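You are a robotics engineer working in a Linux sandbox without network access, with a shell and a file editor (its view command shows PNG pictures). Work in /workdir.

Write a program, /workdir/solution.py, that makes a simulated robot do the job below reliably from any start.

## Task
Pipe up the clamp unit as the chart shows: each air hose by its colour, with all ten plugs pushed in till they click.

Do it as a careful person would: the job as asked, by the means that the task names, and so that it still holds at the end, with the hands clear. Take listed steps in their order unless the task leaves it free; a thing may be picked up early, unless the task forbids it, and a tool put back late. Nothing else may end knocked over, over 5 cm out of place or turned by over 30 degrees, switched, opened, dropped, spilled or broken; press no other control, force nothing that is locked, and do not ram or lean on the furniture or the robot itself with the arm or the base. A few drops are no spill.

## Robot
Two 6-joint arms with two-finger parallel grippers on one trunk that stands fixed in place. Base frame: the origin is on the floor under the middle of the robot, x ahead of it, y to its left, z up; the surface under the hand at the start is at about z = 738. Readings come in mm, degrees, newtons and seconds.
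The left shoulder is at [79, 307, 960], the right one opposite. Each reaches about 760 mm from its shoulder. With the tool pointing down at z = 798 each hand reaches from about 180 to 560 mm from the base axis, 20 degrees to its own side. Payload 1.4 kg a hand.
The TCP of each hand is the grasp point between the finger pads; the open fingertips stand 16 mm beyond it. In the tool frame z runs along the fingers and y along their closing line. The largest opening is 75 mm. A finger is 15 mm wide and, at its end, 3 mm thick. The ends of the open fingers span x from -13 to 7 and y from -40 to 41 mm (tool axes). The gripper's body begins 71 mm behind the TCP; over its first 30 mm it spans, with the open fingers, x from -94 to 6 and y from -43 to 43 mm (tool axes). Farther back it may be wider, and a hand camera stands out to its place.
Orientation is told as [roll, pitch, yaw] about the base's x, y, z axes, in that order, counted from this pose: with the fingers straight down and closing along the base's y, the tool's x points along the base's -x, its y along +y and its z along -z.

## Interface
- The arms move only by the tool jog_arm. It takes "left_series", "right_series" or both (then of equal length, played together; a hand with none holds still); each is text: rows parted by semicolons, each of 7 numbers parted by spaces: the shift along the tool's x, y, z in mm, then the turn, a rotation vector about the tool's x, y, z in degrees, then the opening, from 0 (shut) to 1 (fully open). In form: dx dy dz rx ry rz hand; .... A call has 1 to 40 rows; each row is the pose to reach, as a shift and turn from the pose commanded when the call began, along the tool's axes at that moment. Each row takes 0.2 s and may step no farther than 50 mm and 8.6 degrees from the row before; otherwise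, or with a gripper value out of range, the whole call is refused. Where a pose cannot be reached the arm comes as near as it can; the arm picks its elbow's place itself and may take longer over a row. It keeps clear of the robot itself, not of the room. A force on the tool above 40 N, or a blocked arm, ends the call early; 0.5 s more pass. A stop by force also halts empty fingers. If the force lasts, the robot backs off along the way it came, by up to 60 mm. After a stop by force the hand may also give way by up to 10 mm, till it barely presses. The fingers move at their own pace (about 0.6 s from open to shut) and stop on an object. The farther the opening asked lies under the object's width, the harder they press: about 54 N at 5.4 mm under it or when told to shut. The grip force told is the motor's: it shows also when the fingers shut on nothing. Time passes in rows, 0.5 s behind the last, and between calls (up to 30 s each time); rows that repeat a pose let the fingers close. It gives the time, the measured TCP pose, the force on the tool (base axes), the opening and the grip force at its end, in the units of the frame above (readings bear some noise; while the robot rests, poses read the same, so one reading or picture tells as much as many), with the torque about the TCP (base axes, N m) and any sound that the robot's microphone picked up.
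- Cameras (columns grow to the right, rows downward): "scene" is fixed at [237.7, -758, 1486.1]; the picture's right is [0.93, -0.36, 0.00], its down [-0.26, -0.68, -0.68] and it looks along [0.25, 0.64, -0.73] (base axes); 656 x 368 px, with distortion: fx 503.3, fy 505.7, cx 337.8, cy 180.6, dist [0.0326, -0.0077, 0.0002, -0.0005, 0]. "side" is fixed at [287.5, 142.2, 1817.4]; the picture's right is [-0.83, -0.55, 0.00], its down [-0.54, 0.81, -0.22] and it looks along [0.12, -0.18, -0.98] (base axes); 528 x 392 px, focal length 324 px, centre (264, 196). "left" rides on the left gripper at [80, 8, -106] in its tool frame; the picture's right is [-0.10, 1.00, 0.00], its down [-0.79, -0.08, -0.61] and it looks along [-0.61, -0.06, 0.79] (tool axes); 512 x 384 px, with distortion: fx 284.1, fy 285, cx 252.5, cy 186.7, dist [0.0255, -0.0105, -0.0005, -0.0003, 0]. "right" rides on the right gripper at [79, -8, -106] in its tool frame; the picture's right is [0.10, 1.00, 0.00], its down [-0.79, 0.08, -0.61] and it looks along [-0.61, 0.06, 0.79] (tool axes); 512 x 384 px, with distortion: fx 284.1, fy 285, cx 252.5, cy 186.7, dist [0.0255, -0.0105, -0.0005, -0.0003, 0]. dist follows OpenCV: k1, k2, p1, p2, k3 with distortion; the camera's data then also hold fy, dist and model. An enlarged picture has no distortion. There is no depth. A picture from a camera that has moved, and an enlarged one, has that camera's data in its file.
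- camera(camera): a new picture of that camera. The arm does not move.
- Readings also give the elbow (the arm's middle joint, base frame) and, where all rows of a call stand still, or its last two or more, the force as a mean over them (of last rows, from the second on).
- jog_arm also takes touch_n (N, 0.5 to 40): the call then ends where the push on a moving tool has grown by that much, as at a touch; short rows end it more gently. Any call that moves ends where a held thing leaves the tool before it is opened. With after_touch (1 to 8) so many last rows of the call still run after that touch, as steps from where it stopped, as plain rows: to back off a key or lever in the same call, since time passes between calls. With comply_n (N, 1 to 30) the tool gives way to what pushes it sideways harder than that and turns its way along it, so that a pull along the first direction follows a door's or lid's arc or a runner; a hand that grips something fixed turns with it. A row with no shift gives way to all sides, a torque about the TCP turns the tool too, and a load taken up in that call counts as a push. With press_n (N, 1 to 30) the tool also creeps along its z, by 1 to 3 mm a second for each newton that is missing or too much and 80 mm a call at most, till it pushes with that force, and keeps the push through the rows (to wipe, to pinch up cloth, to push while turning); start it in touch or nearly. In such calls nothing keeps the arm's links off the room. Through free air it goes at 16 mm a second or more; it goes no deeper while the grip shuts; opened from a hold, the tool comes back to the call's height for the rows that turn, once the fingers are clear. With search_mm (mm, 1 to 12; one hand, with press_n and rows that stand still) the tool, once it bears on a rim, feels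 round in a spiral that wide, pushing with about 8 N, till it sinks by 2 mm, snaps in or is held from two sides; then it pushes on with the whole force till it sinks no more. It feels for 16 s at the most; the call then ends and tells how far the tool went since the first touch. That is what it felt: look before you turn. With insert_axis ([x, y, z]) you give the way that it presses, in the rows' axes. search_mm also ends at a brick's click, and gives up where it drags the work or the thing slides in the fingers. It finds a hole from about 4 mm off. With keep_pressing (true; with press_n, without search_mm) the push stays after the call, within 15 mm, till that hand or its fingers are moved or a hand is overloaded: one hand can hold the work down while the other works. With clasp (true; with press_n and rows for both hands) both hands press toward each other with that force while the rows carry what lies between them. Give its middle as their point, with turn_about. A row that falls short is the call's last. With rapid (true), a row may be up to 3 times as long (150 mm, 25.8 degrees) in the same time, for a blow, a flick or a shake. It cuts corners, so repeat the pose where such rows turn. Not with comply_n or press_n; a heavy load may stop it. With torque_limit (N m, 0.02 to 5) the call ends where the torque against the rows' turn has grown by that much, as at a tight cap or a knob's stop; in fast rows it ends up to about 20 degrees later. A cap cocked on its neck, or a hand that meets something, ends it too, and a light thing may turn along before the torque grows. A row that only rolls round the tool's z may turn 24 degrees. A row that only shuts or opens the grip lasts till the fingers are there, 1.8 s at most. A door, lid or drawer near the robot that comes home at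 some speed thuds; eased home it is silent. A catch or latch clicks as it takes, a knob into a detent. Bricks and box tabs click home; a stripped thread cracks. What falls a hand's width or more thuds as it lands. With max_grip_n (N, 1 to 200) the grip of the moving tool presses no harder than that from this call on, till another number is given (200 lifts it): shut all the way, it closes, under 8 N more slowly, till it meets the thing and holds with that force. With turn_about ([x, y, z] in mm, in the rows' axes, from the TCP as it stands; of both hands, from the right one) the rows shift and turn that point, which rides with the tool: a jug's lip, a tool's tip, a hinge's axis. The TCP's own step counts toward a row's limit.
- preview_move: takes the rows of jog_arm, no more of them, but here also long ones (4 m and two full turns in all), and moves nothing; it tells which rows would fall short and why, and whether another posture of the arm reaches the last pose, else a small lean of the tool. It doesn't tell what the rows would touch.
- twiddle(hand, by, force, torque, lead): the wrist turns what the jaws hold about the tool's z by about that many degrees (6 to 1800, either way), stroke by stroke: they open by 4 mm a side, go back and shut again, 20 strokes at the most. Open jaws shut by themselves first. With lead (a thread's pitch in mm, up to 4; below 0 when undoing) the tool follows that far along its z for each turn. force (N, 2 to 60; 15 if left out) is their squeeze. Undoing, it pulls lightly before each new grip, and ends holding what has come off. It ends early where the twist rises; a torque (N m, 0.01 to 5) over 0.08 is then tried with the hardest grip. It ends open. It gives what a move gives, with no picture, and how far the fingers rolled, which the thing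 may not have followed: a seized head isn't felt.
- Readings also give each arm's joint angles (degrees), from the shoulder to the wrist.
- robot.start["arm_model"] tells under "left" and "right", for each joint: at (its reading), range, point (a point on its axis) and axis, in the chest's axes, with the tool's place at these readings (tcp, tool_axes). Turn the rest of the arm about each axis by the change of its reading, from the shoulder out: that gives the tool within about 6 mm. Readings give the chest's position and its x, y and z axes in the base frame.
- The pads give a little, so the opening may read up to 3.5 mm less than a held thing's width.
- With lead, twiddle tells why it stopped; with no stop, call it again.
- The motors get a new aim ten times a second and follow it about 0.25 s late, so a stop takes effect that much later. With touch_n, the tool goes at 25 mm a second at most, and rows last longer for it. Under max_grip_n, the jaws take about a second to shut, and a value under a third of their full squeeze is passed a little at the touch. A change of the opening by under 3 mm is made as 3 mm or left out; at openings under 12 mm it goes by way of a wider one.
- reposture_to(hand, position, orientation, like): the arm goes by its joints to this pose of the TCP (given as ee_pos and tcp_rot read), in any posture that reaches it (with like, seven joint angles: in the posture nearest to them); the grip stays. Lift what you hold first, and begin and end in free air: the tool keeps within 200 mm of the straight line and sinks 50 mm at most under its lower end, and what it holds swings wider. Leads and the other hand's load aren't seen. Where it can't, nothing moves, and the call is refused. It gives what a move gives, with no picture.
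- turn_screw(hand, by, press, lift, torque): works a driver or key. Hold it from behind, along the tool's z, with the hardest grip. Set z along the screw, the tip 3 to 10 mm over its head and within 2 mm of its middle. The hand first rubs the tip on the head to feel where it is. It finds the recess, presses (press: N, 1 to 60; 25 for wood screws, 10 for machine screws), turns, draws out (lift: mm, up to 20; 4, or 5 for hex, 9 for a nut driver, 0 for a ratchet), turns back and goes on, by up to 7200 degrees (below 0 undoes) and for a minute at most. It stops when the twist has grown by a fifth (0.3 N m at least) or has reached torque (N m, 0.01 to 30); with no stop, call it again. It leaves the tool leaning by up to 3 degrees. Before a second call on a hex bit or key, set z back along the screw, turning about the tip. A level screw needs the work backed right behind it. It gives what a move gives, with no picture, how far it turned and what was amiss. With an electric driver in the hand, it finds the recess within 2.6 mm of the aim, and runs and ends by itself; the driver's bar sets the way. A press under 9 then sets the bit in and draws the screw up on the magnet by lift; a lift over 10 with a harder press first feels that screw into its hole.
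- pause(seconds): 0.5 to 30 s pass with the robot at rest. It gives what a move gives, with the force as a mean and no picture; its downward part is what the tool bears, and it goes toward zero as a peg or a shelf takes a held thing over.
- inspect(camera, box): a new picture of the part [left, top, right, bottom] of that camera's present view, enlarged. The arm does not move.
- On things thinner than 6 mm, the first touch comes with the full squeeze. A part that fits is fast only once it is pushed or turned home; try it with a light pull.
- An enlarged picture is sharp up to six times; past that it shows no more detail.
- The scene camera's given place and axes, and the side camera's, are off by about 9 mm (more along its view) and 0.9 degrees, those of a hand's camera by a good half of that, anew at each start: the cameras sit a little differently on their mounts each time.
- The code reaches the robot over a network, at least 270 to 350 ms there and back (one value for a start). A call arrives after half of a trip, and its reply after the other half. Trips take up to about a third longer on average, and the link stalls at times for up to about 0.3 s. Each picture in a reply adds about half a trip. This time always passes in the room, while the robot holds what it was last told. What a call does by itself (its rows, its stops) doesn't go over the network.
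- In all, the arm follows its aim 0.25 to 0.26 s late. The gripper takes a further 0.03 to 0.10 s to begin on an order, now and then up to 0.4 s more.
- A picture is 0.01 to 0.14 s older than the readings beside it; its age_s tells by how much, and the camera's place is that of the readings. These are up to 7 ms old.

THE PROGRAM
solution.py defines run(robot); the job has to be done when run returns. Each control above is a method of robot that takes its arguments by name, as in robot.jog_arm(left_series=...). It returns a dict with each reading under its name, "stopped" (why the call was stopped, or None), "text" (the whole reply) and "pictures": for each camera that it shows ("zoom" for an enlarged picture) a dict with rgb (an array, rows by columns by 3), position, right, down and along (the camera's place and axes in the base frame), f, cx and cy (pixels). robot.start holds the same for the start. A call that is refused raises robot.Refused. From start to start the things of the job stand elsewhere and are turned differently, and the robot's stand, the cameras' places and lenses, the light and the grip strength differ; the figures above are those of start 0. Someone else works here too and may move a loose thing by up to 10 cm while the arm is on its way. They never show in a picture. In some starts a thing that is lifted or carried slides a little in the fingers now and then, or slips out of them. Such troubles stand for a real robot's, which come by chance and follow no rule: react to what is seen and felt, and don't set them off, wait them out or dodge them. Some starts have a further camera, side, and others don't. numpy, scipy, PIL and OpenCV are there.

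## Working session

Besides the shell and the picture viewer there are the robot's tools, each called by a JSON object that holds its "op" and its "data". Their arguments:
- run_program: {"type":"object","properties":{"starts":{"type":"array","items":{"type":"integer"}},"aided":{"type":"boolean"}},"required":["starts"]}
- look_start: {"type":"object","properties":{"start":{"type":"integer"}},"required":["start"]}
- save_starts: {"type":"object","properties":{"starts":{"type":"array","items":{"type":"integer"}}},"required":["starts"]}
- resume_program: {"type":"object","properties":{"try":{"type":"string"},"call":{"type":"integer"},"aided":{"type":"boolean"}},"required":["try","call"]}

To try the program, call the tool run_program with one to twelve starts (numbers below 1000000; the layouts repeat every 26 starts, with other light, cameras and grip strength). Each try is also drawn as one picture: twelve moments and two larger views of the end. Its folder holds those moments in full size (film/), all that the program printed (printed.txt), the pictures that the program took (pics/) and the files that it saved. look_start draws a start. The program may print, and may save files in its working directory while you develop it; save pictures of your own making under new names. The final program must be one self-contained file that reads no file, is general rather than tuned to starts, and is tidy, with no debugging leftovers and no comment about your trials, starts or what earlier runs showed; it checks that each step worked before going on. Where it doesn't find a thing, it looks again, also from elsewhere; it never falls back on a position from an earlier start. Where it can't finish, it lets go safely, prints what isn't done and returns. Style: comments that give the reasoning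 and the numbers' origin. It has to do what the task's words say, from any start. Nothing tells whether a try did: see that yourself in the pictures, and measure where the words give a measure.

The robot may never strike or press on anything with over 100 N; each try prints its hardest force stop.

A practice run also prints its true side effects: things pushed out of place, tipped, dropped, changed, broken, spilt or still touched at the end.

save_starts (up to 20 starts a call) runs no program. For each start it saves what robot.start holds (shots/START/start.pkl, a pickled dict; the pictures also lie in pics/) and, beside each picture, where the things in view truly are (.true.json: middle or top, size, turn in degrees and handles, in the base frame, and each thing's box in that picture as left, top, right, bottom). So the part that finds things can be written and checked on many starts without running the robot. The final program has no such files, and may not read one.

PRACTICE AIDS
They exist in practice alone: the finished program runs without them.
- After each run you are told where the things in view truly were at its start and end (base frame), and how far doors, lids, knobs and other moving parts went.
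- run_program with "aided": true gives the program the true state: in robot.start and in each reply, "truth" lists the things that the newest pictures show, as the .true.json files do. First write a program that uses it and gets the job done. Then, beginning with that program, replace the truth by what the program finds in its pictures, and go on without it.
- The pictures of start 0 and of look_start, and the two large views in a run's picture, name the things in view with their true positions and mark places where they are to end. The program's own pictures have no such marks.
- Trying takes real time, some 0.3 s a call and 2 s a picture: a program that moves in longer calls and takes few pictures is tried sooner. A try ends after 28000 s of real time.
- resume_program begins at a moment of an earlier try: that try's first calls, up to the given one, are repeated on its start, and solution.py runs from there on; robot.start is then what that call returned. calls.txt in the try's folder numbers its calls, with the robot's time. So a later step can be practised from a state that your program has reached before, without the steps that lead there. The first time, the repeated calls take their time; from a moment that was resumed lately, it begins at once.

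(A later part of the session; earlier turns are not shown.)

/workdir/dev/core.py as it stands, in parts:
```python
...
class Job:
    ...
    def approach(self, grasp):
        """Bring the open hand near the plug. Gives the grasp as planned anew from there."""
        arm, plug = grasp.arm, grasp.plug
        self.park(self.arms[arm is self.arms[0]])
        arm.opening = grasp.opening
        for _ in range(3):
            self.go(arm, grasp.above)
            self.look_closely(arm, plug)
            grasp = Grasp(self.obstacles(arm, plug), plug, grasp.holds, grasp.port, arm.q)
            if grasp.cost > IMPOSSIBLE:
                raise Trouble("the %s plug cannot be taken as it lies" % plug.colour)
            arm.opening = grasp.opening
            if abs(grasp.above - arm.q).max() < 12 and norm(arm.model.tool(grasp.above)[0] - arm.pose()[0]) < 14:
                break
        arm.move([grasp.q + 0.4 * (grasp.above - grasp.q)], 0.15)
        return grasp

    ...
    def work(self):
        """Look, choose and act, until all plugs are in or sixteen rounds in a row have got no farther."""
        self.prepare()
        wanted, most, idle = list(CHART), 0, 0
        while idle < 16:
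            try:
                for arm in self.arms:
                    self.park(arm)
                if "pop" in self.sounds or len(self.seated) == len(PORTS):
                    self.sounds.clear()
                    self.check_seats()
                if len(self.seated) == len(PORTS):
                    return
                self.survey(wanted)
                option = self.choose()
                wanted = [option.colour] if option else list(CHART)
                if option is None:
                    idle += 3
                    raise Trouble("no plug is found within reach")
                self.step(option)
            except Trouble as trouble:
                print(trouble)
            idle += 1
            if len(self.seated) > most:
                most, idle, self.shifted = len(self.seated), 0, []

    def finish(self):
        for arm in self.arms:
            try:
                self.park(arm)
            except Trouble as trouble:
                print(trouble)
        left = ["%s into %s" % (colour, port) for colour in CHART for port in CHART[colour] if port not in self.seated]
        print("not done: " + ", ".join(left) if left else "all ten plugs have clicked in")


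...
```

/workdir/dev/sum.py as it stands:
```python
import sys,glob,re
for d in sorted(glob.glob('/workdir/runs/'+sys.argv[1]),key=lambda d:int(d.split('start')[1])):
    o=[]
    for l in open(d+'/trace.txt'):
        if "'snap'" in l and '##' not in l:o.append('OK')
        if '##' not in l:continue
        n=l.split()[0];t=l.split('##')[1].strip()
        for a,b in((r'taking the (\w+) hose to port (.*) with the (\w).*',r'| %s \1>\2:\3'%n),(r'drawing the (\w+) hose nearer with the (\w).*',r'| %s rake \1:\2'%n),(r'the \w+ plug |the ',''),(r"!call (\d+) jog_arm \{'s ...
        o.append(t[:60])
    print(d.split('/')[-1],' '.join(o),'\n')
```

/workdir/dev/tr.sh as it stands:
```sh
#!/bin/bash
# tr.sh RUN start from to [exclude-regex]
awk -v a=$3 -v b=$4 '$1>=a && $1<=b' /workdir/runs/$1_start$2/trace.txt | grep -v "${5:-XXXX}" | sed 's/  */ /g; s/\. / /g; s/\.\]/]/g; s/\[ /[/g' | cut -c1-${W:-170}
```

{"op": "run_program", "data": {"starts": [2,4,8,12,21,102,200,201,204,205,209,211]}}

```text
start 2: the program ran to its end; ended at 1477 s after 807 calls; force stops 0; side effects: none; picture: runs/035_start2/film.png
truly, at the start (base frame, mm): black air hose middle [375.0, -55.0, 743.0]; black hose plug middle [387.0, 111.0, 746.0], turned -14.0 degrees; black hose plug middle [363.0, -221.0, 746.0], turned -17.0 degrees; blue air hose middle [457.0, 110.0, 743.0]; blue hose plug middle [489.0, 273.0, 746.0], turned -13.0 degrees; blue hose plug middle [414.0, -50.0, 746.0], turned -16.0 degrees; red air hose middle [441.0, 14.0, 746.0]; red hose plug middle [409.0, 176.0, 746.0], turned -73.0 degrees; red hose plug middle [445.0, -151.0, 746.0], turned -8.0 degrees; yellow air hose middle [491.0, 34.0, 743.0]; yellow hose plug middle [497.0,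 200.0, 746.0], turned -8.0 degrees; yellow hose plug middle [484.0, -132.0, 746.0], turned -11.0 degrees; green air hose middle [538.0, -72.0, 743.0]; green hose plug middle [528.0, 93.0, 746.0], turned -6.0 degrees; green hose plug middle [549.0, -238.0, 746.0], turned -10.0 degrees; hose chart middle [681.0, 16.0, 871.0], turned -92.0 degrees
truly, at the end (base frame, mm): black air hose middle [274.0, 52.0, 874.0]; black hose plug middle [320.0, 54.0, 784.0], turned 160.0 degrees; black hose plug middle [231.0, 24.0, 784.0], turned -54.0 degrees; blue air hose middle [279.0, 183.0, 867.0]; blue hose plug middle [237.0, 116.0, 784.0], turned 85.0 degrees; blue hose plug middle [322.0, 253.0, 785.0], turned -102.0 degrees; red air hose middle [274.0, 112.0, 873.0]; red hose plug middle [315.0, 153.0, 784.0], turned -12.0 degrees; red hose plug middle [234.0, 70.0, 783.0], turned -42.0 degrees; yellow air hose middle [263.0, -78.0, 872.0]; yellow hose plug middle [228.0, -22.0, 783.0], turned -126.0 degrees; yellow hose plug middle [297.0, -116.0, 784.0], turned 64.0 degrees; green air hose middle [263.0, -137.0, 867.0]; green hose plug middle [289.0, -216.0, 785.0], turned 66.0 degrees; green hose plug middle [224.0, -68.0, 783.0], turned -55.0 degrees; bronze element middle [355.0, 532.0, 759.0], turned -94.0 degrees
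seated 10 sim 1477 cpu 208 real 2374 pics 458

start 4: the program ran to its end; ended at 1715 s after 891 calls; force stops 0; side effects: none; picture: runs/035_start4/film.png
truly, at the start (base frame, mm): black air hose middle [618.0, -62.0, 752.0]; black hose plug middle [633.0, 103.0, 755.0], turned -15.0 degrees; black hose plug middle [602.0, -227.0, 755.0], turned -18.0 degrees; blue air hose middle [655.0, 45.0, 752.0]; blue hose plug middle [660.0, 211.0, 755.0], turned -10.0 degrees; blue hose plug middle [650.0, -121.0, 755.0], turned -12.0 degrees; red air hose middle [673.0, -39.0, 752.0]; red hose plug middle [679.0, 127.0, 755.0], turned -12.0 degrees; red hose plug middle [667.0, -205.0, 755.0], turned -13.0 degrees; yellow air hose middle [725.0, 21.0, 752.0]; yellow hose plug middle [751.0, 185.0, 755.0], turned -15.0 degrees; yellow hose plug middle [698.0, -143.0, 755.0], turned -18.0 degrees; green air hose middle [760.0, -50.0, 752.0]; green hose plug middle [765.0, 116.0, 755.0], turned -11.0 degrees; green hose plug middle [755.0, -216.0, 755.0], turned -15.0 degrees; bronze element middle [566.0, 486.0, 768.0], turned -92.0 degrees
truly, at the end (base frame, mm): black air hose middle [503.0, -9.0, 884.0]; black hose plug middle [456.0, -25.0, 793.0], turned 28.0 degrees; black hose plug middle [544.0, 6.0, 793.0], turned 13.0 degrees; blue air hose middle [508.0, 134.0, 876.0]; blue hose plug middle [460.0, 67.0, 793.0], turned 0.0 degrees; blue hose plug middle [541.0, 207.0, 793.0], turned 61.0 degrees; red air hose middle [503.0, 61.0, 882.0]; red hose plug middle [537.0, 107.0, 793.0], turned -95.0 degrees; red hose plug middle [458.0, 21.0, 793.0], turned 164.0 degrees; yellow air hose middle [496.0, -108.0, 881.0]; yellow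 hose plug middle [526.0, -163.0, 793.0], turned 96.0 degrees; yellow hose plug middle [454.0, -71.0, 793.0], turned -169.0 degrees; green air hose middle [492.0, -188.0, 876.0]; green hose plug middle [522.0, -264.0, 793.0], turned 174.0 degrees; green hose plug middle [452.0, -117.0, 793.0], turned 143.0 degrees
seated 10 sim 1708 cpu 258 real 2580 pics 494

start 8: the program ran to its end; ended at 1847 s after 921 calls; force stops 0; side effects: none; picture: runs/035_start8/film.png
truly, at the start (base frame, mm): black air hose middle [358.0, -309.0, 746.0]; black hose plug middle [392.0, -147.0, 749.0], turned -21.0 degrees; black hose plug middle [325.0, -472.0, 749.0], turned -25.0 degrees; blue air hose middle [432.0, -82.0, 746.0]; blue hose plug middle [453.0, 83.0, 749.0], turned -16.0 degrees; blue hose plug middle [411.0, -246.0, 749.0], turned -17.0 degrees; red air hose middle [429.0, -279.0, 746.0]; red hose plug middle [452.0, -115.0, 749.0], turned -18.0 degrees; red hose plug middle [405.0, -443.0, 749.0], turned -19.0 degrees; yellow air hose middle [500.0, -139.0, 746.0]; yellow hose plug middle [528.0, 25.0, 749.0], turned -16.0 degrees; yellow hose plug middle [471.0, -302.0, 749.0], turned -19.0 degrees; green air hose middle [466.0, -209.0, 746.0]; green hose plug middle [491.0, -45.0, 749.0], turned -18.0 degrees; green hose plug middle [441.0, -373.0, 749.0], turned -22.0 degrees; bronze element middle [408.0, 311.0, 762.0], turned -101.0 degrees
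truly, at the end (base frame, mm): black air hose middle [267.0, -160.0, 877.0]; black hose plug middle [313.0, -159.0, 786.0], turned -168.0 degrees; black hose plug middle [221.0, -177.0, 786.0], turned -89.0 degrees; blue air hose middle [286.0, -31.0, 870.0]; blue hose plug middle [239.0, -86.0, 786.0], turned -140.0 degrees; blue hose plug middle [340.0, 39.0, 786.0], turned 27.0 degrees; red air hose middle [274.0, -63.0, 848.0]; red hose plug middle [321.0, -59.0, 786.0], turned 163.0 degrees; red hose plug middle [230.0, -131.0, 786.0], turned -69.0 degrees; yellow air hose middle [347.0, -254.0, 831.0]; yellow hose plug middle [459.0, -173.0, 756.0], turned -162.0 degrees; yellow hose plug middle [268.0, -324.0, 787.0], turned -120.0 degrees; green air hose middle [327.0, -479.0, 836.0]; green hose plug middle [446.0, -539.0, 757.0], turned -146.0 degrees; green hose plug middle [248.0, -422.0, 786.0], turned 87.0 degrees; bronze element middle [408.0, 311.0, 762.0], turned -101.0 degrees
seated 8 sim 1847 cpu 206 real 2665 pics 456

start 12: the program ran to its end; ended at 1613 s after 822 calls; force stops 0; side effects: none; picture: runs/035_start12/film.png
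truly, at the start (base frame, mm): black air hose middle [625.0, 26.0, 754.0]; black hose plug middle [620.0, 192.0, 757.0], turned -8.0 degrees; black hose plug middle [630.0, -140.0, 757.0], turned -12.0 degrees; blue air hose middle [665.0, 160.0, 754.0]; blue hose plug middle [676.0, 325.0, 757.0], turned -13.0 degrees; blue hose plug middle [654.0, -6.0, 757.0], turned -14.0 degrees; red air hose middle [694.0, -9.0, 754.0]; red hose plug middle [684.0, 156.0, 757.0], turned 2.0 degrees; red hose plug middle [714.0, -174.0, 757.0], turned 14.0 degrees; yellow air hose middle [718.0, 206.0, 754.0]; yellow hose plug middle [716.0, 372.0, 757.0], turned 0.0 degrees; yellow hose plug middle [723.0, 40.0, 757.0], turned 8.0 degrees; green air hose middle [731.0, 92.0, 754.0]; green hose plug middle [732.0, 258.0, 757.0], turned -2.0 degrees; green hose plug middle [747.0, -73.0, 757.0], turned 16.0 degrees; bronze element middle [538.0, 610.0, 771.0], turned -89.0 degrees
truly, at the end (base frame, mm): black air hose middle [505.0, 115.0, 886.0]; black hose plug middle [457.0, 94.0, 795.0], turned 42.0 degrees; black hose plug middle [544.0, 131.0, 795.0], turned 29.0 degrees; blue air hose middle [496.0, 258.0, 879.0]; blue hose plug middle [528.0, 330.0, 795.0], turned -50.0 degrees; blue hose plug middle [456.0, 186.0, 795.0], turned 144.0 degrees; red air hose middle [499.0, 175.0, 883.0]; red hose plug middle [456.0, 140.0, 795.0], turned -61.0 degrees; red hose plug middle [530.0, 230.0, 795.0], turned 86.0 degrees; yellow air hose middle [498.0, 10.0, 884.0]; yellow hose plug middle [458.0, 48.0, 795.0], turned 42.0 degrees; yellow hose plug middle [534.0, -40.0, 795.0], turned -132.0 degrees; green air hose middle [496.0, -68.0, 879.0]; green hose plug middle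 [459.0, 2.0, 795.0], turned -99.0 degrees; green hose plug middle [536.0, -140.0, 795.0], turned -21.0 degrees
seated 10 sim 1606 cpu 241 real 2494 pics 447

start 21: the program ran to its end; ended at 1125 s after 613 calls; force stops 0; side effects: none; picture: runs/035_start21/film.png
truly, at the start (base frame, mm): black air hose middle [507.0, -174.0, 736.0]; black hose plug middle [504.0, -8.0, 739.0], turned 11.0 degrees; black hose plug middle [512.0, -340.0, 739.0], turned 17.0 degrees; blue air hose middle [445.0, 182.0, 753.0]; blue hose plug middle [477.0, 342.0, 739.0], turned -6.0 degrees; blue hose plug middle [373.0, 35.0, 760.0], turned 147.0 degrees; red air hose middle [586.0, -166.0, 736.0]; red hose plug middle [582.0, 0.0, 739.0], turned 7.0 degrees; red hose plug middle [591.0, -332.0, 739.0], turned 17.0 degrees; yellow air hose middle [629.0, -115.0, 740.0]; yellow hose plug middle [676.0, 44.0, 739.0], turned -16.0 degrees; yellow hose plug middle [572.0, -272.0, 740.0], turned 161.0 degrees; green air hose middle [649.0, -123.0, 736.0]; green hose plug middle [649.0, 43.0, 739.0], turned -1.0 degrees; green hose plug middle [648.0, -289.0, 739.0], turned -1.0 degrees; bronze element middle [432.0, 418.0, 753.0], turned -89.0 degrees
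truly, at the end (base frame, mm): black air hose middle [400.0, -84.0, 868.0]; black hose plug middle [442.0, -62.0, 777.0], turned -59.0 degrees; black hose plug middle [355.0, -99.0, 777.0], turned 142.0 degrees; blue air hose middle [390.0, 64.0, 861.0]; blue hose plug middle [353.0, -7.0, 777.0], turned 46.0 degrees; blue hose plug middle [425.0, 138.0, 777.0], turned -52.0 degrees; red air hose middle [396.0, -18.0, 865.0]; red hose plug middle [354.0, -53.0, 777.0], turned -64.0 degrees; red hose plug middle [427.0, 38.0, 777.0], turned 62.0 degrees; yellow air hose middle [400.0, -180.0, 865.0]; yellow hose plug middle [434.0, -232.0, 777.0], turned -179.0 degrees; yellow hose plug middle [356.0, -145.0, 777.0], turned -150.0 degrees; green air hose middle [407.0, -258.0, 860.0]; green hose plug middle [436.0, -332.0, 777.0], turned 102.0 degrees; green hose plug middle [358.0, -191.0, 777.0], turned -147.0 degrees; bronze element middle [432.0, 418.0, 753.0], turned -89.0 degrees
seated 10 sim 1117 cpu 137 real 1886 pics 324

start 102: the program ran to its end; ended at 1716 s after 874 calls; force stops 0; side effects: none; picture: runs/035_start102/film.png
truly, at the start (base frame, mm): black air hose middle [550.0, -469.0, 785.0]; black hose plug middle [615.0, -572.0, 860.0], turned -44.0 degrees; black hose plug middle [405.0, -416.0, 761.0], turned -143.0 degrees; blue air hose middle [546.0, -315.0, 758.0]; blue hose plug middle [605.0, -159.0, 757.0], turned -109.0 degrees; blue hose plug middle [493.0, -471.0, 759.0], turned -111.0 degrees; red air hose middle [389.0, -512.0, 753.0]; red hose plug middle [529.0, -423.0, 757.0], turned 32.0 degrees; red hose plug middle [249.0, -602.0, 757.0], turned -47.0 degrees; yellow air hose middle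 [539.0, -467.0, 754.0]; yellow hose plug middle [659.0, -353.0, 757.0], turned -52.0 degrees; yellow hose plug middle [418.0, -582.0, 757.0], turned -54.0 degrees; green air hose middle [453.0, -592.0, 754.0]; green hose plug middle [576.0, -481.0, 757.0], turned -57.0 degrees; green hose plug middle [330.0, -704.0, 757.0], turned -61.0 degrees
truly, at the end (base frame, mm): black air hose middle [358.0, -354.0, 885.0]; black hose plug middle [396.0, -369.0, 794.0], turned 75.0 degrees; black hose plug middle [311.0, -330.0, 794.0], turned 169.0 degrees; blue air hose middle [458.0, -252.0, 878.0]; blue hose plug middle [533.0, -223.0, 794.0], turned -144.0 degrees; blue hose plug middle [377.0, -267.0, 794.0], turned 114.0 degrees; red air hose middle [407.0, -301.0, 884.0]; red hose plug middle [460.0, -292.0, 795.0], turned -169.0 degrees; red hose plug middle [345.0, -299.0, 794.0], turned 119.0 degrees; yellow air hose middle [271.0, -428.0, 883.0]; yellow hose plug middle [265.0, -478.0, 794.0], turned 119.0 degrees; yellow hose plug middle [278.0, -362.0, 794.0], turned 105.0 degrees; green air hose middle [168.0, -418.0, 859.0]; green hose plug middle [244.0, -394.0, 795.0], turned -174.0 degrees; green hose plug middle [64.0, -447.0, 768.0], turned -143.0 degrees
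seated 9 sim 1715 cpu 192 real 2639 pics 471

start 200: the program ran to its end; ended at 1337 s after 712 calls; force stops 1, the hardest at 40 N; side effects: none; picture: runs/035_start200/film.png
truly, at the start (base frame, mm): black air hose middle [498.0, -435.0, 748.0]; black hose plug middle [583.0, -292.0, 751.0], turned -22.0 degrees; black hose plug middle [402.0, -570.0, 751.0], turned -33.0 degrees; blue air hose middle [583.0, -351.0, 748.0]; blue hose plug middle [671.0, -211.0, 751.0], turned -34.0 degrees; blue hose plug middle [493.0, -491.0, 751.0], turned -31.0 degrees; red air hose middle [563.0, -424.0, 748.0]; red hose plug middle [667.0, -294.0, 751.0], turned -49.0 degrees; red hose plug middle [459.0, -553.0, 751.0], turned -50.0 degrees; yellow air hose middle [631.0, -419.0, 748.0]; yellow hose plug middle [739.0, -293.0, 751.0], turned -47.0 degrees; yellow hose plug middle [523.0, -545.0, 751.0], turned -50.0 degrees; green air hose middle [701.0, -385.0, 748.0]; green hose plug middle [794.0, -247.0, 751.0], turned -44.0 degrees; green hose plug middle [608.0, -522.0, 751.0], turned -47.0 degrees
truly, at the end (base frame, mm): black air hose middle [446.0, -304.0, 880.0]; black hose plug middle [492.0, -311.0, 789.0], turned 168.0 degrees; black hose plug middle [401.0, -288.0, 789.0], turned 112.0 degrees; blue air hose middle [553.0, -165.0, 835.0]; blue hose plug middle [624.0, -194.0, 759.0], turned -141.0 degrees; blue hose plug middle [455.0, -214.0, 790.0], turned 133.0 degrees; red air hose middle [480.0, -244.0, 878.0]; red hose plug middle [541.0, -223.0, 789.0], turned -174.0 degrees; red hose plug middle [428.0, -250.0, 789.0], turned 114.0 degrees; yellow air hose middle [645.0, -431.0, 748.0]; yellow hose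 plug middle [738.0, -295.0, 751.0], turned -29.0 degrees; yellow hose plug middle [526.0, -545.0, 751.0], turned -53.0 degrees; green air hose middle [702.0, -386.0, 748.0]; green hose plug middle [794.0, -247.0, 751.0], turned -33.0 degrees; green hose plug middle [608.0, -522.0, 751.0], turned -35.0 degrees
seated 5 sim 1337 cpu 195 real 2116 pics 428

start 201: the program ran to its end; ended at 1491 s after 800 calls; force stops 8, the hardest at 45 N; side effects: none; picture: runs/035_start201/film.png
truly, at the start (base frame, mm): black air hose middle [510.0, -379.0, 749.0]; black hose plug middle [611.0, -248.0, 752.0], turned -47.0 degrees; black hose plug middle [408.0, -510.0, 752.0], turned -51.0 degrees; blue air hose middle [563.0, -343.0, 749.0]; blue hose plug middle [663.0, -210.0, 752.0], turned -46.0 degrees; blue hose plug middle [463.0, -475.0, 752.0], turned -47.0 degrees; red air hose middle [526.0, -453.0, 749.0]; red hose plug middle [643.0, -335.0, 752.0], turned -54.0 degrees; red hose plug middle [408.0, -570.0, 752.0], turned -54.0 degrees; yellow air hose middle [651.0, -371.0, 749.0]; yellow hose plug middle [763.0, -250.0, 752.0], turned -35.0 degrees; yellow hose plug middle [534.0, -490.0, 752.0], turned -43.0 degrees; green air hose middle [586.0, -499.0, 752.0]; green hose plug middle [699.0, -377.0, 752.0], turned 139.0 degrees; green hose plug middle [471.0, -620.0, 752.0], turned -48.0 degrees
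truly, at the end (base frame, mm): black air hose middle [454.0, -275.0, 879.0]; black hose plug middle [495.0, -280.0, 789.0], turned -157.0 degrees; black hose plug middle [404.0, -256.0, 789.0], turned 123.0 degrees; blue air hose middle [564.0, -132.0, 818.0]; blue hose plug middle [651.0, -172.0, 755.0], turned -126.0 degrees; blue hose plug middle [459.0, -182.0, 790.0], turned 122.0 degrees; red air hose middle [488.0, -216.0, 878.0]; red hose plug middle [545.0, -193.0, 790.0], turned -177.0 degrees; red hose plug middle [431.0, -219.0, 789.0], turned 154.0 degrees; yellow air hose middle [382.0, -349.0, 882.0]; yellow hose plug middle [376.0, -292.0, 797.0], turned -37.0 degrees; yellow hose plug middle [384.0, -410.0, 789.0], turned -134.0 degrees; green air hose middle [344.0, -415.0, 873.0]; green hose plug middle [325.0, -490.0, 789.0], turned 15.0 degrees; green hose plug middle [349.0, -331.0, 789.0], turned -171.0 degrees
seated 9 sim 1479 cpu 225 real 2426 pics 452

start 204: the program ran to its end; ended at 1205 s after 634 calls; force stops 0; side effects: none; picture: runs/035_start204/film.png
truly, at the start (base frame, mm): black air hose middle [496.0, -319.0, 741.0]; black hose plug middle [524.0, -155.0, 744.0], turned -19.0 degrees; black hose plug middle [467.0, -482.0, 744.0], turned -23.0 degrees; blue air hose middle [559.0, -149.0, 741.0]; blue hose plug middle [607.0, 10.0, 744.0], turned -26.0 degrees; blue hose plug middle [511.0, -308.0, 744.0], turned -27.0 degrees; red air hose middle [575.0, -333.0, 741.0]; red hose plug middle [599.0, -168.0, 744.0], turned 0.0 degrees; red hose plug middle [550.0, -497.0, 744.0], turned 5.0 degrees; yellow air hose middle [619.0, -216.0, 745.0]; yellow hose plug middle [673.0, -60.0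, 744.0], turned -16.0 degrees; yellow hose plug middle [538.0, -360.0, 744.0], turned 149.0 degrees; green air hose middle [627.0, -339.0, 741.0]; green hose plug middle [667.0, -178.0, 744.0], turned -23.0 degrees; green hose plug middle [587.0, -500.0, 744.0], turned -27.0 degrees; bronze element middle [556.0, 297.0, 757.0], turned -103.0 degrees
truly, at the end (base frame, mm): black air hose middle [397.0, -181.0, 872.0]; black hose plug middle [444.0, -170.0, 782.0], turned -113.0 degrees; black hose plug middle [351.0, -184.0, 781.0], turned 127.0 degrees; blue air hose middle [430.0, -37.0, 865.0]; blue hose plug middle [478.0, 28.0, 781.0], turned -108.0 degrees; blue hose plug middle [372.0, -95.0, 781.0], turned 147.0 degrees; red air hose middle [412.0, -112.0, 870.0]; red hose plug middle [362.0, -139.0, 781.0], turned -50.0 degrees; red hose plug middle [455.0, -70.0, 781.0], turned 1.0 degrees; yellow air hose middle [373.0, -287.0, 870.0]; yellow hose plug middle [394.0, -332.0, 781.0], turned 169.0 degrees; yellow hose plug middle [341.0, -229.0, 782.0], turned -152.0 degrees; green air hose middle [361.0, -350.0, 863.0]; green hose plug middle [371.0, -430.0, 781.0], turned 23.0 degrees; green hose plug middle [330.0, -274.0, 781.0], turned -119.0 degrees
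seated 10 sim 1197 cpu 159 real 1925 pics 346

start 205: the program ran to its end; ended at 1168 s after 620 calls; force stops 0; side effects: none; picture: runs/035_start205/film.png
truly, at the start (base frame, mm): black air hose middle [563.0, -213.0, 747.0]; black hose plug middle [586.0, -49.0, 750.0], turned 3.0 degrees; black hose plug middle [539.0, -378.0, 750.0], turned 9.0 degrees; blue air hose middle [627.0, -57.0, 747.0]; blue hose plug middle [668.0, 104.0, 750.0], turned -21.0 degrees; blue hose plug middle [587.0, -218.0, 750.0], turned -23.0 degrees; red air hose middle [632.0, -282.0, 749.0]; red hose plug middle [625.0, -116.0, 750.0], turned -173.0 degrees; red hose plug middle [623.0, -447.0, 750.0], turned -8.0 degrees; yellow air hose middle [622.0, -178.0, 747.0]; yellow hose plug middle [664.0, -19.0, 750.0], turned -5.0 degrees; yellow hose plug middle [560.0, -332.0, 750.0], turned -17.0 degrees; green air hose middle [687.0, -253.0, 747.0]; green hose plug middle [707.0, -88.0, 750.0], turned -16.0 degrees; green hose plug middle [667.0, -418.0, 750.0], turned -20.0 degrees
truly, at the end (base frame, mm): black air hose middle [449.0, -121.0, 878.0]; black hose plug middle [403.0, -122.0, 788.0], turned -76.0 degrees; black hose plug middle [494.0, -102.0, 788.0], turned 79.0 degrees; blue air hose middle [476.0, 31.0, 870.0]; blue hose plug middle [517.0, 97.0, 788.0], turned -75.0 degrees; blue hose plug middle [418.0, -31.0, 788.0], turned 140.0 degrees; red air hose middle [458.0, -42.0, 877.0]; red hose plug middle [499.0, -2.0, 788.0], turned -172.0 degrees; red hose plug middle [410.0, -77.0, 788.0], turned -150.0 degrees; yellow air hose middle [430.0, -206.0, 875.0]; yellow hose plug middle [454.0, -268.0, 788.0], turned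 112.0 degrees; yellow hose plug middle [395.0, -167.0, 788.0], turned -119.0 degrees; green air hose middle [421.0, -286.0, 871.0]; green hose plug middle [437.0, -366.0, 788.0], turned 65.0 degrees; green hose plug middle [387.0, -213.0, 788.0], turned -96.0 degrees
seated 10 sim 1159 cpu 134 real 1921 pics 327

start 209: the program ran to its end; ended at 1199 s after 603 calls; force stops 0; side effects: none; picture: runs/035_start209/film.png
truly, at the start (base frame, mm): black air hose middle [446.0, -35.0, 736.0]; black hose plug middle [432.0, 130.0, 739.0], turned -5.0 degrees; black hose plug middle [461.0, -200.0, 739.0], turned -8.0 degrees; blue air hose middle [452.0, 92.0, 736.0]; blue hose plug middle [434.0, 257.0, 739.0], turned -3.0 degrees; blue hose plug middle [470.0, -73.0, 739.0], turned -4.0 degrees; red air hose middle [516.0, -41.0, 736.0]; red hose plug middle [486.0, 122.0, 739.0], turned 0.0 degrees; red hose plug middle [545.0, -205.0, 739.0], turned -1.0 degrees; yellow air hose middle [520.0, 55.0, 736.0]; yellow hose plug middle [488.0, 218.0, 739.0], turned 5.0 degrees; yellow hose plug middle [551.0, -108.0, 739.0], turned 2.0 degrees; green air hose middle [569.0, -1.0, 736.0]; green hose plug middle [554.0, 164.0, 739.0], turned -7.0 degrees; green hose plug middle [583.0, -166.0, 739.0], turned -13.0 degrees; bronze element middle [315.0, 528.0, 752.0], turned -85.0 degrees
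truly, at the end (base frame, mm): black air hose middle [307.0, 41.0, 866.0]; black hose plug middle [355.0, 50.0, 776.0], turned -170.0 degrees; black hose plug middle [272.0, 6.0, 776.0], turned -47.0 degrees; blue air hose middle [303.0, 167.0, 860.0]; blue hose plug middle [263.0, 99.0, 777.0], turned -99.0 degrees; blue hose plug middle [326.0, 247.0, 777.0], turned 74.0 degrees; red air hose middle [296.0, 105.0, 865.0]; red hose plug middle [335.0, 148.0, 776.0], turned -165.0 degrees; red hose plug middle [268.0, 52.0, 776.0], turned -61.0 degrees; yellow air hose middle [316.0, -64.0, 863.0]; yellow hose plug middle [359.0, -121.0, 776.0], turned 139.0 degrees; yellow hose plug middle [275.0, -39.0, 776.0], turned -54.0 degrees; green air hose middle [330.0, -148.0, 860.0]; green hose plug middle [367.0, -221.0, 776.0], turned 116.0 degrees; green hose plug middle [280.0, -85.0, 777.0], turned -83.0 degrees; bronze element middle [315.0, 528.0, 752.0], turned -85.0 degrees
seated 10 sim 1190 cpu 119 real 1919 pics 311

start 211: the program ran to its end; ended at 1287 s after 701 calls; force stops 0; side effects: none; picture: runs/035_start211/film.png
truly, at the start (base frame, mm): black air hose middle [470.0, -170.0, 743.0]; black hose plug middle [492.0, -6.0, 747.0], turned -17.0 degrees; black hose plug middle [446.0, -335.0, 747.0], turned -21.0 degrees; blue air hose middle [537.0, -33.0, 743.0]; blue hose plug middle [573.0, 129.0, 747.0], turned -21.0 degrees; blue hose plug middle [500.0, -195.0, 747.0], turned -23.0 degrees; red air hose middle [551.0, -201.0, 743.0]; red hose plug middle [580.0, -38.0, 747.0], turned -20.0 degrees; red hose plug middle [522.0, -365.0, 747.0], turned -21.0 degrees; yellow air hose middle [611.0, -17.0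, 743.0]; yellow hose plug middle [634.0, 148.0, 747.0], turned -14.0 degrees; yellow hose plug middle [588.0, -181.0, 747.0], turned -17.0 degrees; green air hose middle [611.0, -201.0, 743.0]; green hose plug middle [636.0, -37.0, 747.0], turned -18.0 degrees; green hose plug middle [587.0, -365.0, 747.0], turned -22.0 degrees; bronze element middle [486.0, 407.0, 760.0], turned -98.0 degrees
truly, at the end (base frame, mm): black air hose middle [375.0, -70.0, 875.0]; black hose plug middle [419.0, -68.0, 784.0], turned 162.0 degrees; black hose plug middle [328.0, -91.0, 784.0], turned -95.0 degrees; blue air hose middle [395.0, 59.0, 866.0]; blue hose plug middle [341.0, 0.0, 784.0], turned -97.0 degrees; blue hose plug middle [434.0, 132.0, 784.0], turned 113.0 degrees; red air hose middle [382.0, -13.0, 873.0]; red hose plug middle [421.0, 32.0, 784.0], turned -92.0 degrees; red hose plug middle [334.0, -46.0, 785.0], turned 144.0 degrees; yellow air hose middle [357.0, -177.0, 872.0]; yellow hose plug middle [322.0, -136.0, 784.0], turned 75.0 degrees; yellow hose plug middle [384.0, -235.0, 784.0], turned -121.0 degrees; green air hose middle [350.0, -257.0, 867.0]; green hose plug middle [315.0, -182.0, 784.0], turned 73.0 degrees; green hose plug middle [370.0, -334.0, 784.0], turned -140.0 degrees
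seated 10 sim 1280 cpu 151 real 2022 pics 375
```

```bash
cd /workdir/dev; cp -r ../src ../v/src035; python3 sum.py '035_*' | sed 's/shifting \([a-z]*\) hose with \(.\)[a-z]* arm/| shift \1:\2/g; s/no plug is found within reach/NOPLUG/g; s/all ten plugs have clicked in//; s/cannot be taken as it lies/CANT/g' | grep -v '^$'
```

```text
035_start2 | shift green:r | 98 green>4:r OK | 157 green>FB:r fingers do not get round green plug | shift green:l | 211 green>FB:r OK | 257 yellow>3:l thud@268 OK | shift yellow:r | 374 yellow>FA:l OK | 430 black>P:l cannot be set in as it is held | 453 blue>1:l OK | 513 blue>CA:l OK | 557 red>2:r OK | shift red:r | 642 red>CB:r OK | 683 black>P:r OK | 756 black>OUT:r OK  
035_start4 | shift black:l | 120 black>P:l OK | 179 black>OUT:l cannot be set in as it is held | 220 black>OUT:l OK | 264 rake red:r | shift red:r | 311 red>2:r OK | 368 red>CB:l OK | 415 blue>1:l fingers do not hold blue plug: they are 0.0 mm apart | shift blue:l | 483 blue>1:l OK | 538 blue>CA:l OK | 587 rake yellow:r | shift yellow:r | 630 yellow>3:r OK | 691 yellow>FA:r OK | 740 rake green:r | shift green:r | 782 green>4:r OK | 834 green>FB:r OK  
035_start8 | 64 blue>1:l OK | 135 blue>CA:l OK | 193 red>2:r OK | shift red:l | 289 red>CB:r OK | 341 green>FB:r OK | 391 black>P:r OK | 443 black>OUT:l OK | 488 rake yellow:r | 498 yellow>FA:r OK | shift yellow:l | shift yellow:l | shift yellow:l | shift yellow:l | shift yellow:l | shift yellow:l | shift yellow:l | shift yellow:l | shift yellow:l | shift yellow:l | shift yellow:l | shift yellow:l | shift yellow:l | shift yellow:l | shift yellow:l | shift yellow:l not done: yellow into 3, green into 4 
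035_start12 | shift black:l | 106 black>P:l OK | 158 black>OUT:l OK | 210 rake red:r | shift red:l | 265 red>2:l OK | 319 red>CB:l OK | shift blue:l | 397 blue>1:l fingers do not get round blue plug | 420 blue>1:l OK | 481 blue>CA:l OK | 523 rake yellow:l | 536 yellow>3:l OK | shift yellow:r | 619 yellow>FA:r OK | 661 rake green:l | shift green:l | shift green:l | 727 green>4:l OK | 776 green>FB:r OK  
035_start21 | 71 black>P:r OK | 126 black>OUT:l OK | 174 yellow>3:r OK | 249 yellow>FA:r OK | 297 red>2:r OK | 359 red>CB:l OK | 401 blue>1:l OK | 448 blue>CA:l OK | 488 green>4:r fingers do not hold green plug: they are 0.0 mm apart | 515 green>4:r OK | 565 green>FB:r OK  
035_start102 | shift black:r | 119 yellow>3:r OK | 184 yellow>FA:r OK | 267 black>P:r OK | 341 black>OUT:r OK | shift blue:r | 433 red>2:r OK | 484 red>CB:r OK | 532 blue>1:r OK | 607 blue>CA:r OK | 654 green>FB:r STOP661(arm was blocked; comma) OK | 708 green>4:r pop@722 OK has come out of port FB NOPLUG NOPLUG NOPLUG NOPLUG not done: green into FB 
035_start200 | 70 black>P:r OK | 124 black>OUT:r OK | 172 red>2:r OK | 224 red>CB:r OK | 271 blue>1:r OK | 326 blue>CA:r blue hose holds hand back blue hose holds hand back blue hose holds hand back does not go into port CA | 373 blue>CA:l is not seen where it was | 398 blue>CA:l is not seen where it was | 417 blue>CA:l is not seen where it was | 436 blue>CA:l is not seen where it was | shift blue:r | 488 blue>CA:r CANT | shift blue:r | 533 blue>CA:r is not seen where it was | 560 blue>CA:r CANT STOP571(force on tool passed i) right arm was stopped on its way | 585 blue>CA:l cannot be set in as it is held | shift blue:r | shift blue:r | 677 blue>CA:r CANT | shift blue:r not done: blue into CA, yellow into FA, yellow into 3, green 
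035_start201 | 63 black>P:r OK | 114 black>OUT:r OK | shift yellow:r | 210 yellow>3:r OK | shift yellow:r is not seen where it was | shift yellow:r STOP323(force on tool passed i) right arm was stopped on its way STOP325(force on tool passed i) right arm was stopped on its way STOP327(force on tool passed i) right arm was stopped on its way STOP329(force on tool passed i) right arm was stopped on its way STOP331(force on tool passed i) right arm was stopped on its way STOP333(force on tool passed i) right arm was stopped on its way STOP335(force on tool passed i) right arm was stopped on its way STOP337(force on tool passed i) right arm was stopped on its way | 361 yellow>FA:r OK | 418 red>2:r OK | 476 red>CB:r OK | 532 green>4:r OK | 592 green>FB:r OK | 635 blue>1:r OK | 685 blue>CA:r blue hose holds hand back something keeps from port CA something keeps from port CA does not go into port CA | shift blue:r | 775 blue>CA:r fingers do not get round blue plug NOPLUG NOPLUG NOPLUG NOPLUG not done: blue into CA 
035_start204 | 67 black>P:r OK | 118 black>OUT:l OK | 166 yellow>3:r OK | 239 red>2:r OK | 307 red>CB:l OK | 348 yellow>FA:r is not seen where it was | 364 yellow>FA:r OK | 407 green>4:r OK | 500 green>FB:r OK | 542 blue>1:r OK | 588 blue>CA:l OK  
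035_start205 | 67 black>P:r OK | 136 black>OUT:l something keeps from port OUT OK | 214 red>2:r OK | 265 red>CB:l OK | 309 yellow>3:r OK | 366 yellow>FA:r OK | 410 green>4:r OK | 462 green>FB:r OK | shift blue:r | 525 blue>1:r OK | 574 blue>CA:l OK  
035_start209 | 61 blue>1:l OK | 116 blue>CA:l OK | 168 red>2:r OK | 229 red>CB:r OK | 277 black>P:r OK | 327 black>OUT:l OK | 369 yellow>3:r OK | 423 yellow>FA:l OK | shift green:l | 490 green>4:r OK | 553 green>FB:r OK  
035_start211 | 68 black>P:r OK | 157 black>OUT:l OK | 209 red>2:r OK | 262 red>CB:l OK | 311 blue>1:l OK | 363 blue>CA:l OK | shift green:r | shift yellow:r | 464 yellow>3:r OK | 530 yellow>FA:r OK | 579 green>4:r STOP592(held thing left tool; ) right arm was stopped while it lifted green hose | 606 green>4:r OK | 657 green>FB:r OK  
```

```bash
cd /workdir/dev; W=150 ./tr.sh 035 200 318 400 "creep\|press"; cat films.py; python3 films.py 035 330 200:326-373
```

```text
318 635 move go<park<work 1 r [25 -51 121 80 90 1] [-220 -117 294] err [0.8 0.2 5.5]
325 635 survey blue ['p[205.3 169.9 21.2] tilt 38 az 6 s0.87']
326 635 choose cost 17/17 op 32 [-3 -0 11.5] [-7 68 58 30 44 -99] [205 170 21] sl 62 h 3 {}
326 635 ## taking the blue hose to port CLAMP A with the right arm
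328 650 move go<approach<handle 3 r [-9 61 65 33 43 -102] [201 133 56] err [-0.4 -2.2 -2.9]
329 650 look #179 p[204.7 171.2 21.6] tilt 39 az 6 s0.96 in tool [-29.4 3.8 -26.7]
330 654 move approach<handle<step 1 r [-7 64 61 31 44 -101] [204 150 45] err [-0.8 -1.1 3.2]
332 654 look #181 p[204.5 171.2 21.1] tilt 39 az 5 s0.94 in tool [-12.8 -1.5 -14.9]
334 658 look #182 p[204.1 170.6 20.6] tilt 38 az 5 s0.91 in tool [-1.1 -4.2 -4 ]
336 661 look #183 p[205.4 170.1 21.7] tilt 39 az 5 s0.94 in tool [-1.1 -1.9 -1.5]
338 664 hold #184 [-1.3 -0.3 -1.6] slant 61.2 y 0.5 s0.81 w16.7
339 668 move lift<raise_hose<set_in 1 r [-7 61 60 33 44 -98] [205 157 74] err [-3 -1.8 -7.8]
341 668 hold #186 [-1.3 -0.3 -1.6] slant 61.1 y 0.5 s0.78 w16.7
344 689 move go<carry<set_in 3 r [29 66 47 63 152 75] [57 200 90] err [-6 -38.3 -12.2]
345 689 ## the blue hose holds the hand back
346 689 hold #188 [-0.9 -0.3 -1.5] slant 60.6 y 0.6 s0.68 w16.7
347 694 move go<carry<set_in 1 r [29 66 47 63 151 75] [57 200 91] err [-6.2 -37.8 -11.3]
348 694 ## the blue hose holds the hand back
349 694 hold #190 [-0.9 -0.3 -1.5] slant 60.6 y 0.6 s0.68 w16.5
350 699 move go<carry<set_in 1 r [29 66 46 64 151 75] [57 201 92] err [-6.1 -37.3 -10.1]
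351 699 ## the blue hose holds the hand back
351 699 ## the blue plug does not go into port CLAMP A
351 699 lay p[221.6 52.9 31 ] tilt 45 az -10 s0.68
353 718 move go<lay_down<put_down 3 r [-15 43 116 -43 56 -60] [213 41 85] err [-1.6 -0.7 -1.5]
354 721 move lay_down<put_down<handle 1 r [-15 53 114 -51 56 -60] [213 43 36] err [-1.6 1.4 -0.2]
357 726 move let_go<handle<step 1 r [-18 45 123 -51 53 -62] [194 11 61] err [-0.1 -0.2 -1.3]
358 729 move withdraw<park<work 1 r [-18 37 125 -46 54 -60] [194 11 102] err [0.9 1.2 0.8]
359 732 move withdraw<park<work 1 r [-17 29 124 -38 56 -60] [193 14 144] err [1.4 0.8 2.9]
360 738 move go<park<work 3 r [26 -52 122 80 91 1] [-223 -117 290] err [-2.2 -0.3 2 ]
372 738 survey blue ['p[18 140.1 28.1] tilt 11 az -109 s0.65']
373 738 choose cost 103/103 op 38 [-3 -0 11.5] [41 67 72 -21 66 10] [18 140 28] sl 62 h 3 {}
373 738 ## taking the blue hose to port CLAMP A with the left arm
375 756 move go<approach<handle 1 l [39 59 80 -21 64 9] [-10 167 61] err [-1.9 1.1 -3 ]
377 756 ## the blue plug is not seen where it was
380 763 move let_go<handle<step 1 l [37 50 92 -22 63 8] [-41 186 83] err [-1.2 -0.9 -6.4]
381 767 move go<park<work 1 l [23 -52 122 80 89 -2] [-524 295 292] err [-3 2.1 4.2]
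397 767 survey blue ['p[17.9 139.6 28.3] tilt 11 az -108 s0.65']
398 767 choose cost 127/127 op 38 [-3 0 11.5] [50 63 74 -15 105 31] [18 140 28] sl 62 h 3 {}
398 767 ## taking the blue hose to port CLAMP A with the left arm
400 789 move go<approach<handle 1 l [50 54 84 -15 105 31] [-16 144 66] err [0.1 -1.3 -0.9]
from util import *
# films.py NNN W start:calls[:tagprefix] ...  calls = a,b,c (first picture at/after each) or a-b (all between)
ims=[];W=int(sys.argv[2])
for a in sys.argv[3:]:
    s,cs,*t=a.split(':');run='%s_start%s'%(sys.argv[1],s);PH,K=load(run)
    I=[i for i,p in enumerate(PH) if p['tag'].startswith(t[0] if t else 'film') and 'file' in p]
    if '-' in cs:lo,hi=map(int,cs.split('-'));J=[i for i in I if lo<=PH[i]['call']<=hi]
    else:J=[next((i for i in I if PH[i]['call']>=int(c)),I[-1]) for c in cs.split(',')]
    ims+=[shown(run,PH,i,W/cv2.imread(PH[i]['file']).shape[1]) for i in J]
h=max(i.shape[0] for i in ims)
sheet([cv2.copyMakeBorder(i,0,h-i.shape[0],0,0,0) for i in ims],min(len(ims),1560//W))
```

View /workdir/v/a.png

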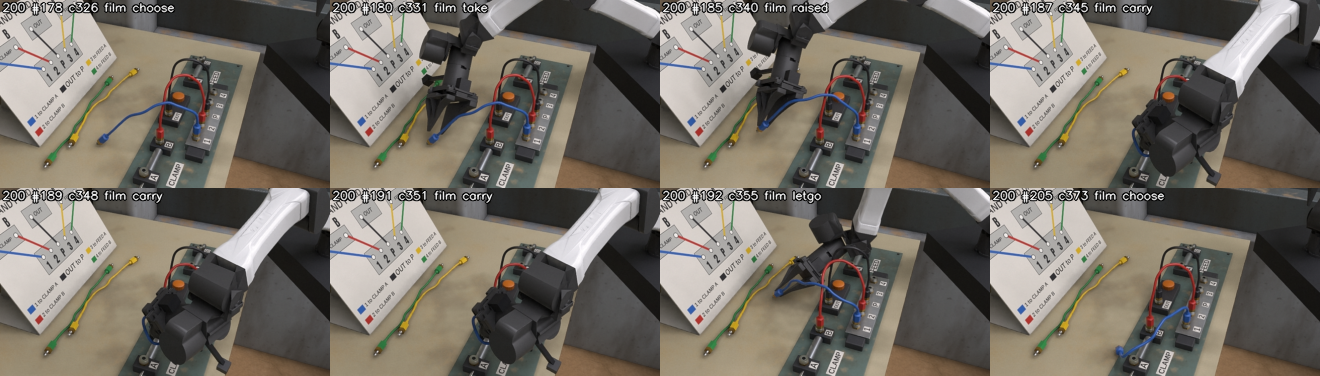

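```bash
cd /workdir/dev; W=150 ./tr.sh 035 201 684 740 "creep\|press\|look" | head -40; python3 films.py 035 520 200:340,345 200:346:check_hold 201:699,704 201:705:check_hold
```

```text
684 1249 survey blue ['p[192.3 183.5 23.6] tilt 37 az 11 s0.65']
685 1249 choose cost 25/25 op 32 [-3 -0 11.5] [-2 73 45 41 45 -103] [192 184 24] sl 62 h 3 {}
685 1249 ## taking the blue hose to port CLAMP A with the right arm
687 1260 move go<approach<handle 3 r [-4 65 54 43 44 -105] [192 147 61] err [-0.3 -2.2 -1 ]
689 1264 move approach<handle<step 1 r [-3 71 47 43 44 -104] [197 162 46] err [-0.4 -0.1 3.9]
697 1273 hold #392 [-1.1 -0.1 0.1] slant 61.3 y -0.2 s0.79 w16.6
698 1277 move lift<raise_hose<set_in 1 r [-2 69 45 45 45 -102] [195 171 70] err [-1.8 -1.9 -10.3]
700 1277 hold #394 [-1.1 -0.1 0.1] slant 61.3 y -0.3 s0.77 w16.6
702 1296 move go<carry<set_in 3 r [32 75 30 68 153 69] [60 209 90] err [-2.7 -28.7 -10.7]
703 1296 ## the blue hose holds the hand back
704 1296 hold #396 [-0.9 -0.1 0.2] slant 60.5 y -0.0 s0.67 w16.6
705 1302 move go<carry<set_in 3 r [32 75 27 72 152 70] [58 210 102] err [-4.5 -27.5 0.9]
706 1302 carried CLAMP A side 168 False
707 1302 hold #398 [-0.9 -0.1 0.2] slant 60.3 y -0.1 s0.63 w16.6
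708 1309 move enter<set_in<handle 1 r [32 75 33 66 151 71] [57 209 69] err [-5.5 -28.7 -8.3]
709 1309 hold #399 [-0.9 -0.1 0.2] slant 60.7 y -0.2 s0.68 w16.6
709 1309 port [-1 2.3 0.7] f0.45 TIP [3.9 -36.2 0.1] lean [0.4 9.2] F [0.7 -8.6 1.9]
711 1312 hold #400 [-1 -0.1 0.2] slant 60.6 y -0.2 s0.66 w16.6
711 1312 port [-1.1 2.8 0.7] f0.52 TIP [2.9 -34.8 2.2] lean [-0.1 9 ] F [0.1 -10.8 3.5]
713 1316 hold #401 [-1.1 -0.1 0.2] slant 60.6 y -0.3 s0.68 w16.6
713 1316 port [0.3 3.5 4.4] f0.76 TIP [0.4 -33.4 3.2] lean [0.7 9.5] F [-1.8 0.4 1.3]
715 1320 hold #402 [-1 -0.1 0.2] slant 60.7 y -0.2 s0.68 w16.6
715 1320 port [-0.5 2.5 0.8] f0.70 TIP [0.2 -33.4 5.5] lean [1 9.5] F [-1.6 -13.9 2.8]
715 1320 ## something keeps the blue plug from port CLAMP A
716 1320 hold #403 [-0.8 -0.1 0.2] slant 60.6 y -0.2 s0.70 w16.6
717 1328 move go<carry<set_in 3 r [33 75 28 70 152 70] [57 212 94] err [-6.1 -25.9 -7 ]
718 1328 carried CLAMP A side 168 None
719 1328 hold #405 [-1.1 -0.1 0.2] slant 60.6 y -0.3 s0.67 w16.6
720 1333 move enter<set_in<handle 1 r [33 75 32 66 152 71] [56 212 73] err [-6.7 -25.8 -4.6]
721 1333 hold #406 [-1 -0.1 0.2] slant 60.6 y -0.2 s0.68 w16.6
721 1333 port [-1 2.7 1.3] f0.68 TIP [1.8 -33.9 3.3] lean [0.2 8.6] F [-1.5 4.3 0.2]
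723 1337 hold #407 [-0.9 -0.1 0.2] slant 60.7 y -0.2 s0.67 w16.6
723 1337 port [-0.8 2.2 0.8] f0.59 TIP [0.1 -33.5 0 ] lean [0.9 9.6] F [-2.6 -4.1 2.7]
725 1340 hold #408 [-0.9 -0.1 0.2] slant 60.9 y -0.3 s0.67 w16.6
725 1340 port [-0.9 3 1.5] f0.58 TIP [-0.2 -33.5 -2.4] lean [1.3 9.2] F [-2.3 6.2 -1.5]
727 1344 hold #409 [-0.9 -0.1 0.2] slant 60.8 y -0.3 s0.67 w16.6
727 1344 port [-0.8 3.1 1.5] f0.61 TIP [1.1 -32.9 0.7] lean [1.4 8.7] F [-2.3 1.7 -0.4]
727 1344 ## something keeps the blue plug from port CLAMP A
727 1344 ## the blue plug does not go into port CLAMP A
727 1344 lay p[221.6 52.9 31 ] tilt 45 az -10 s0.67
```

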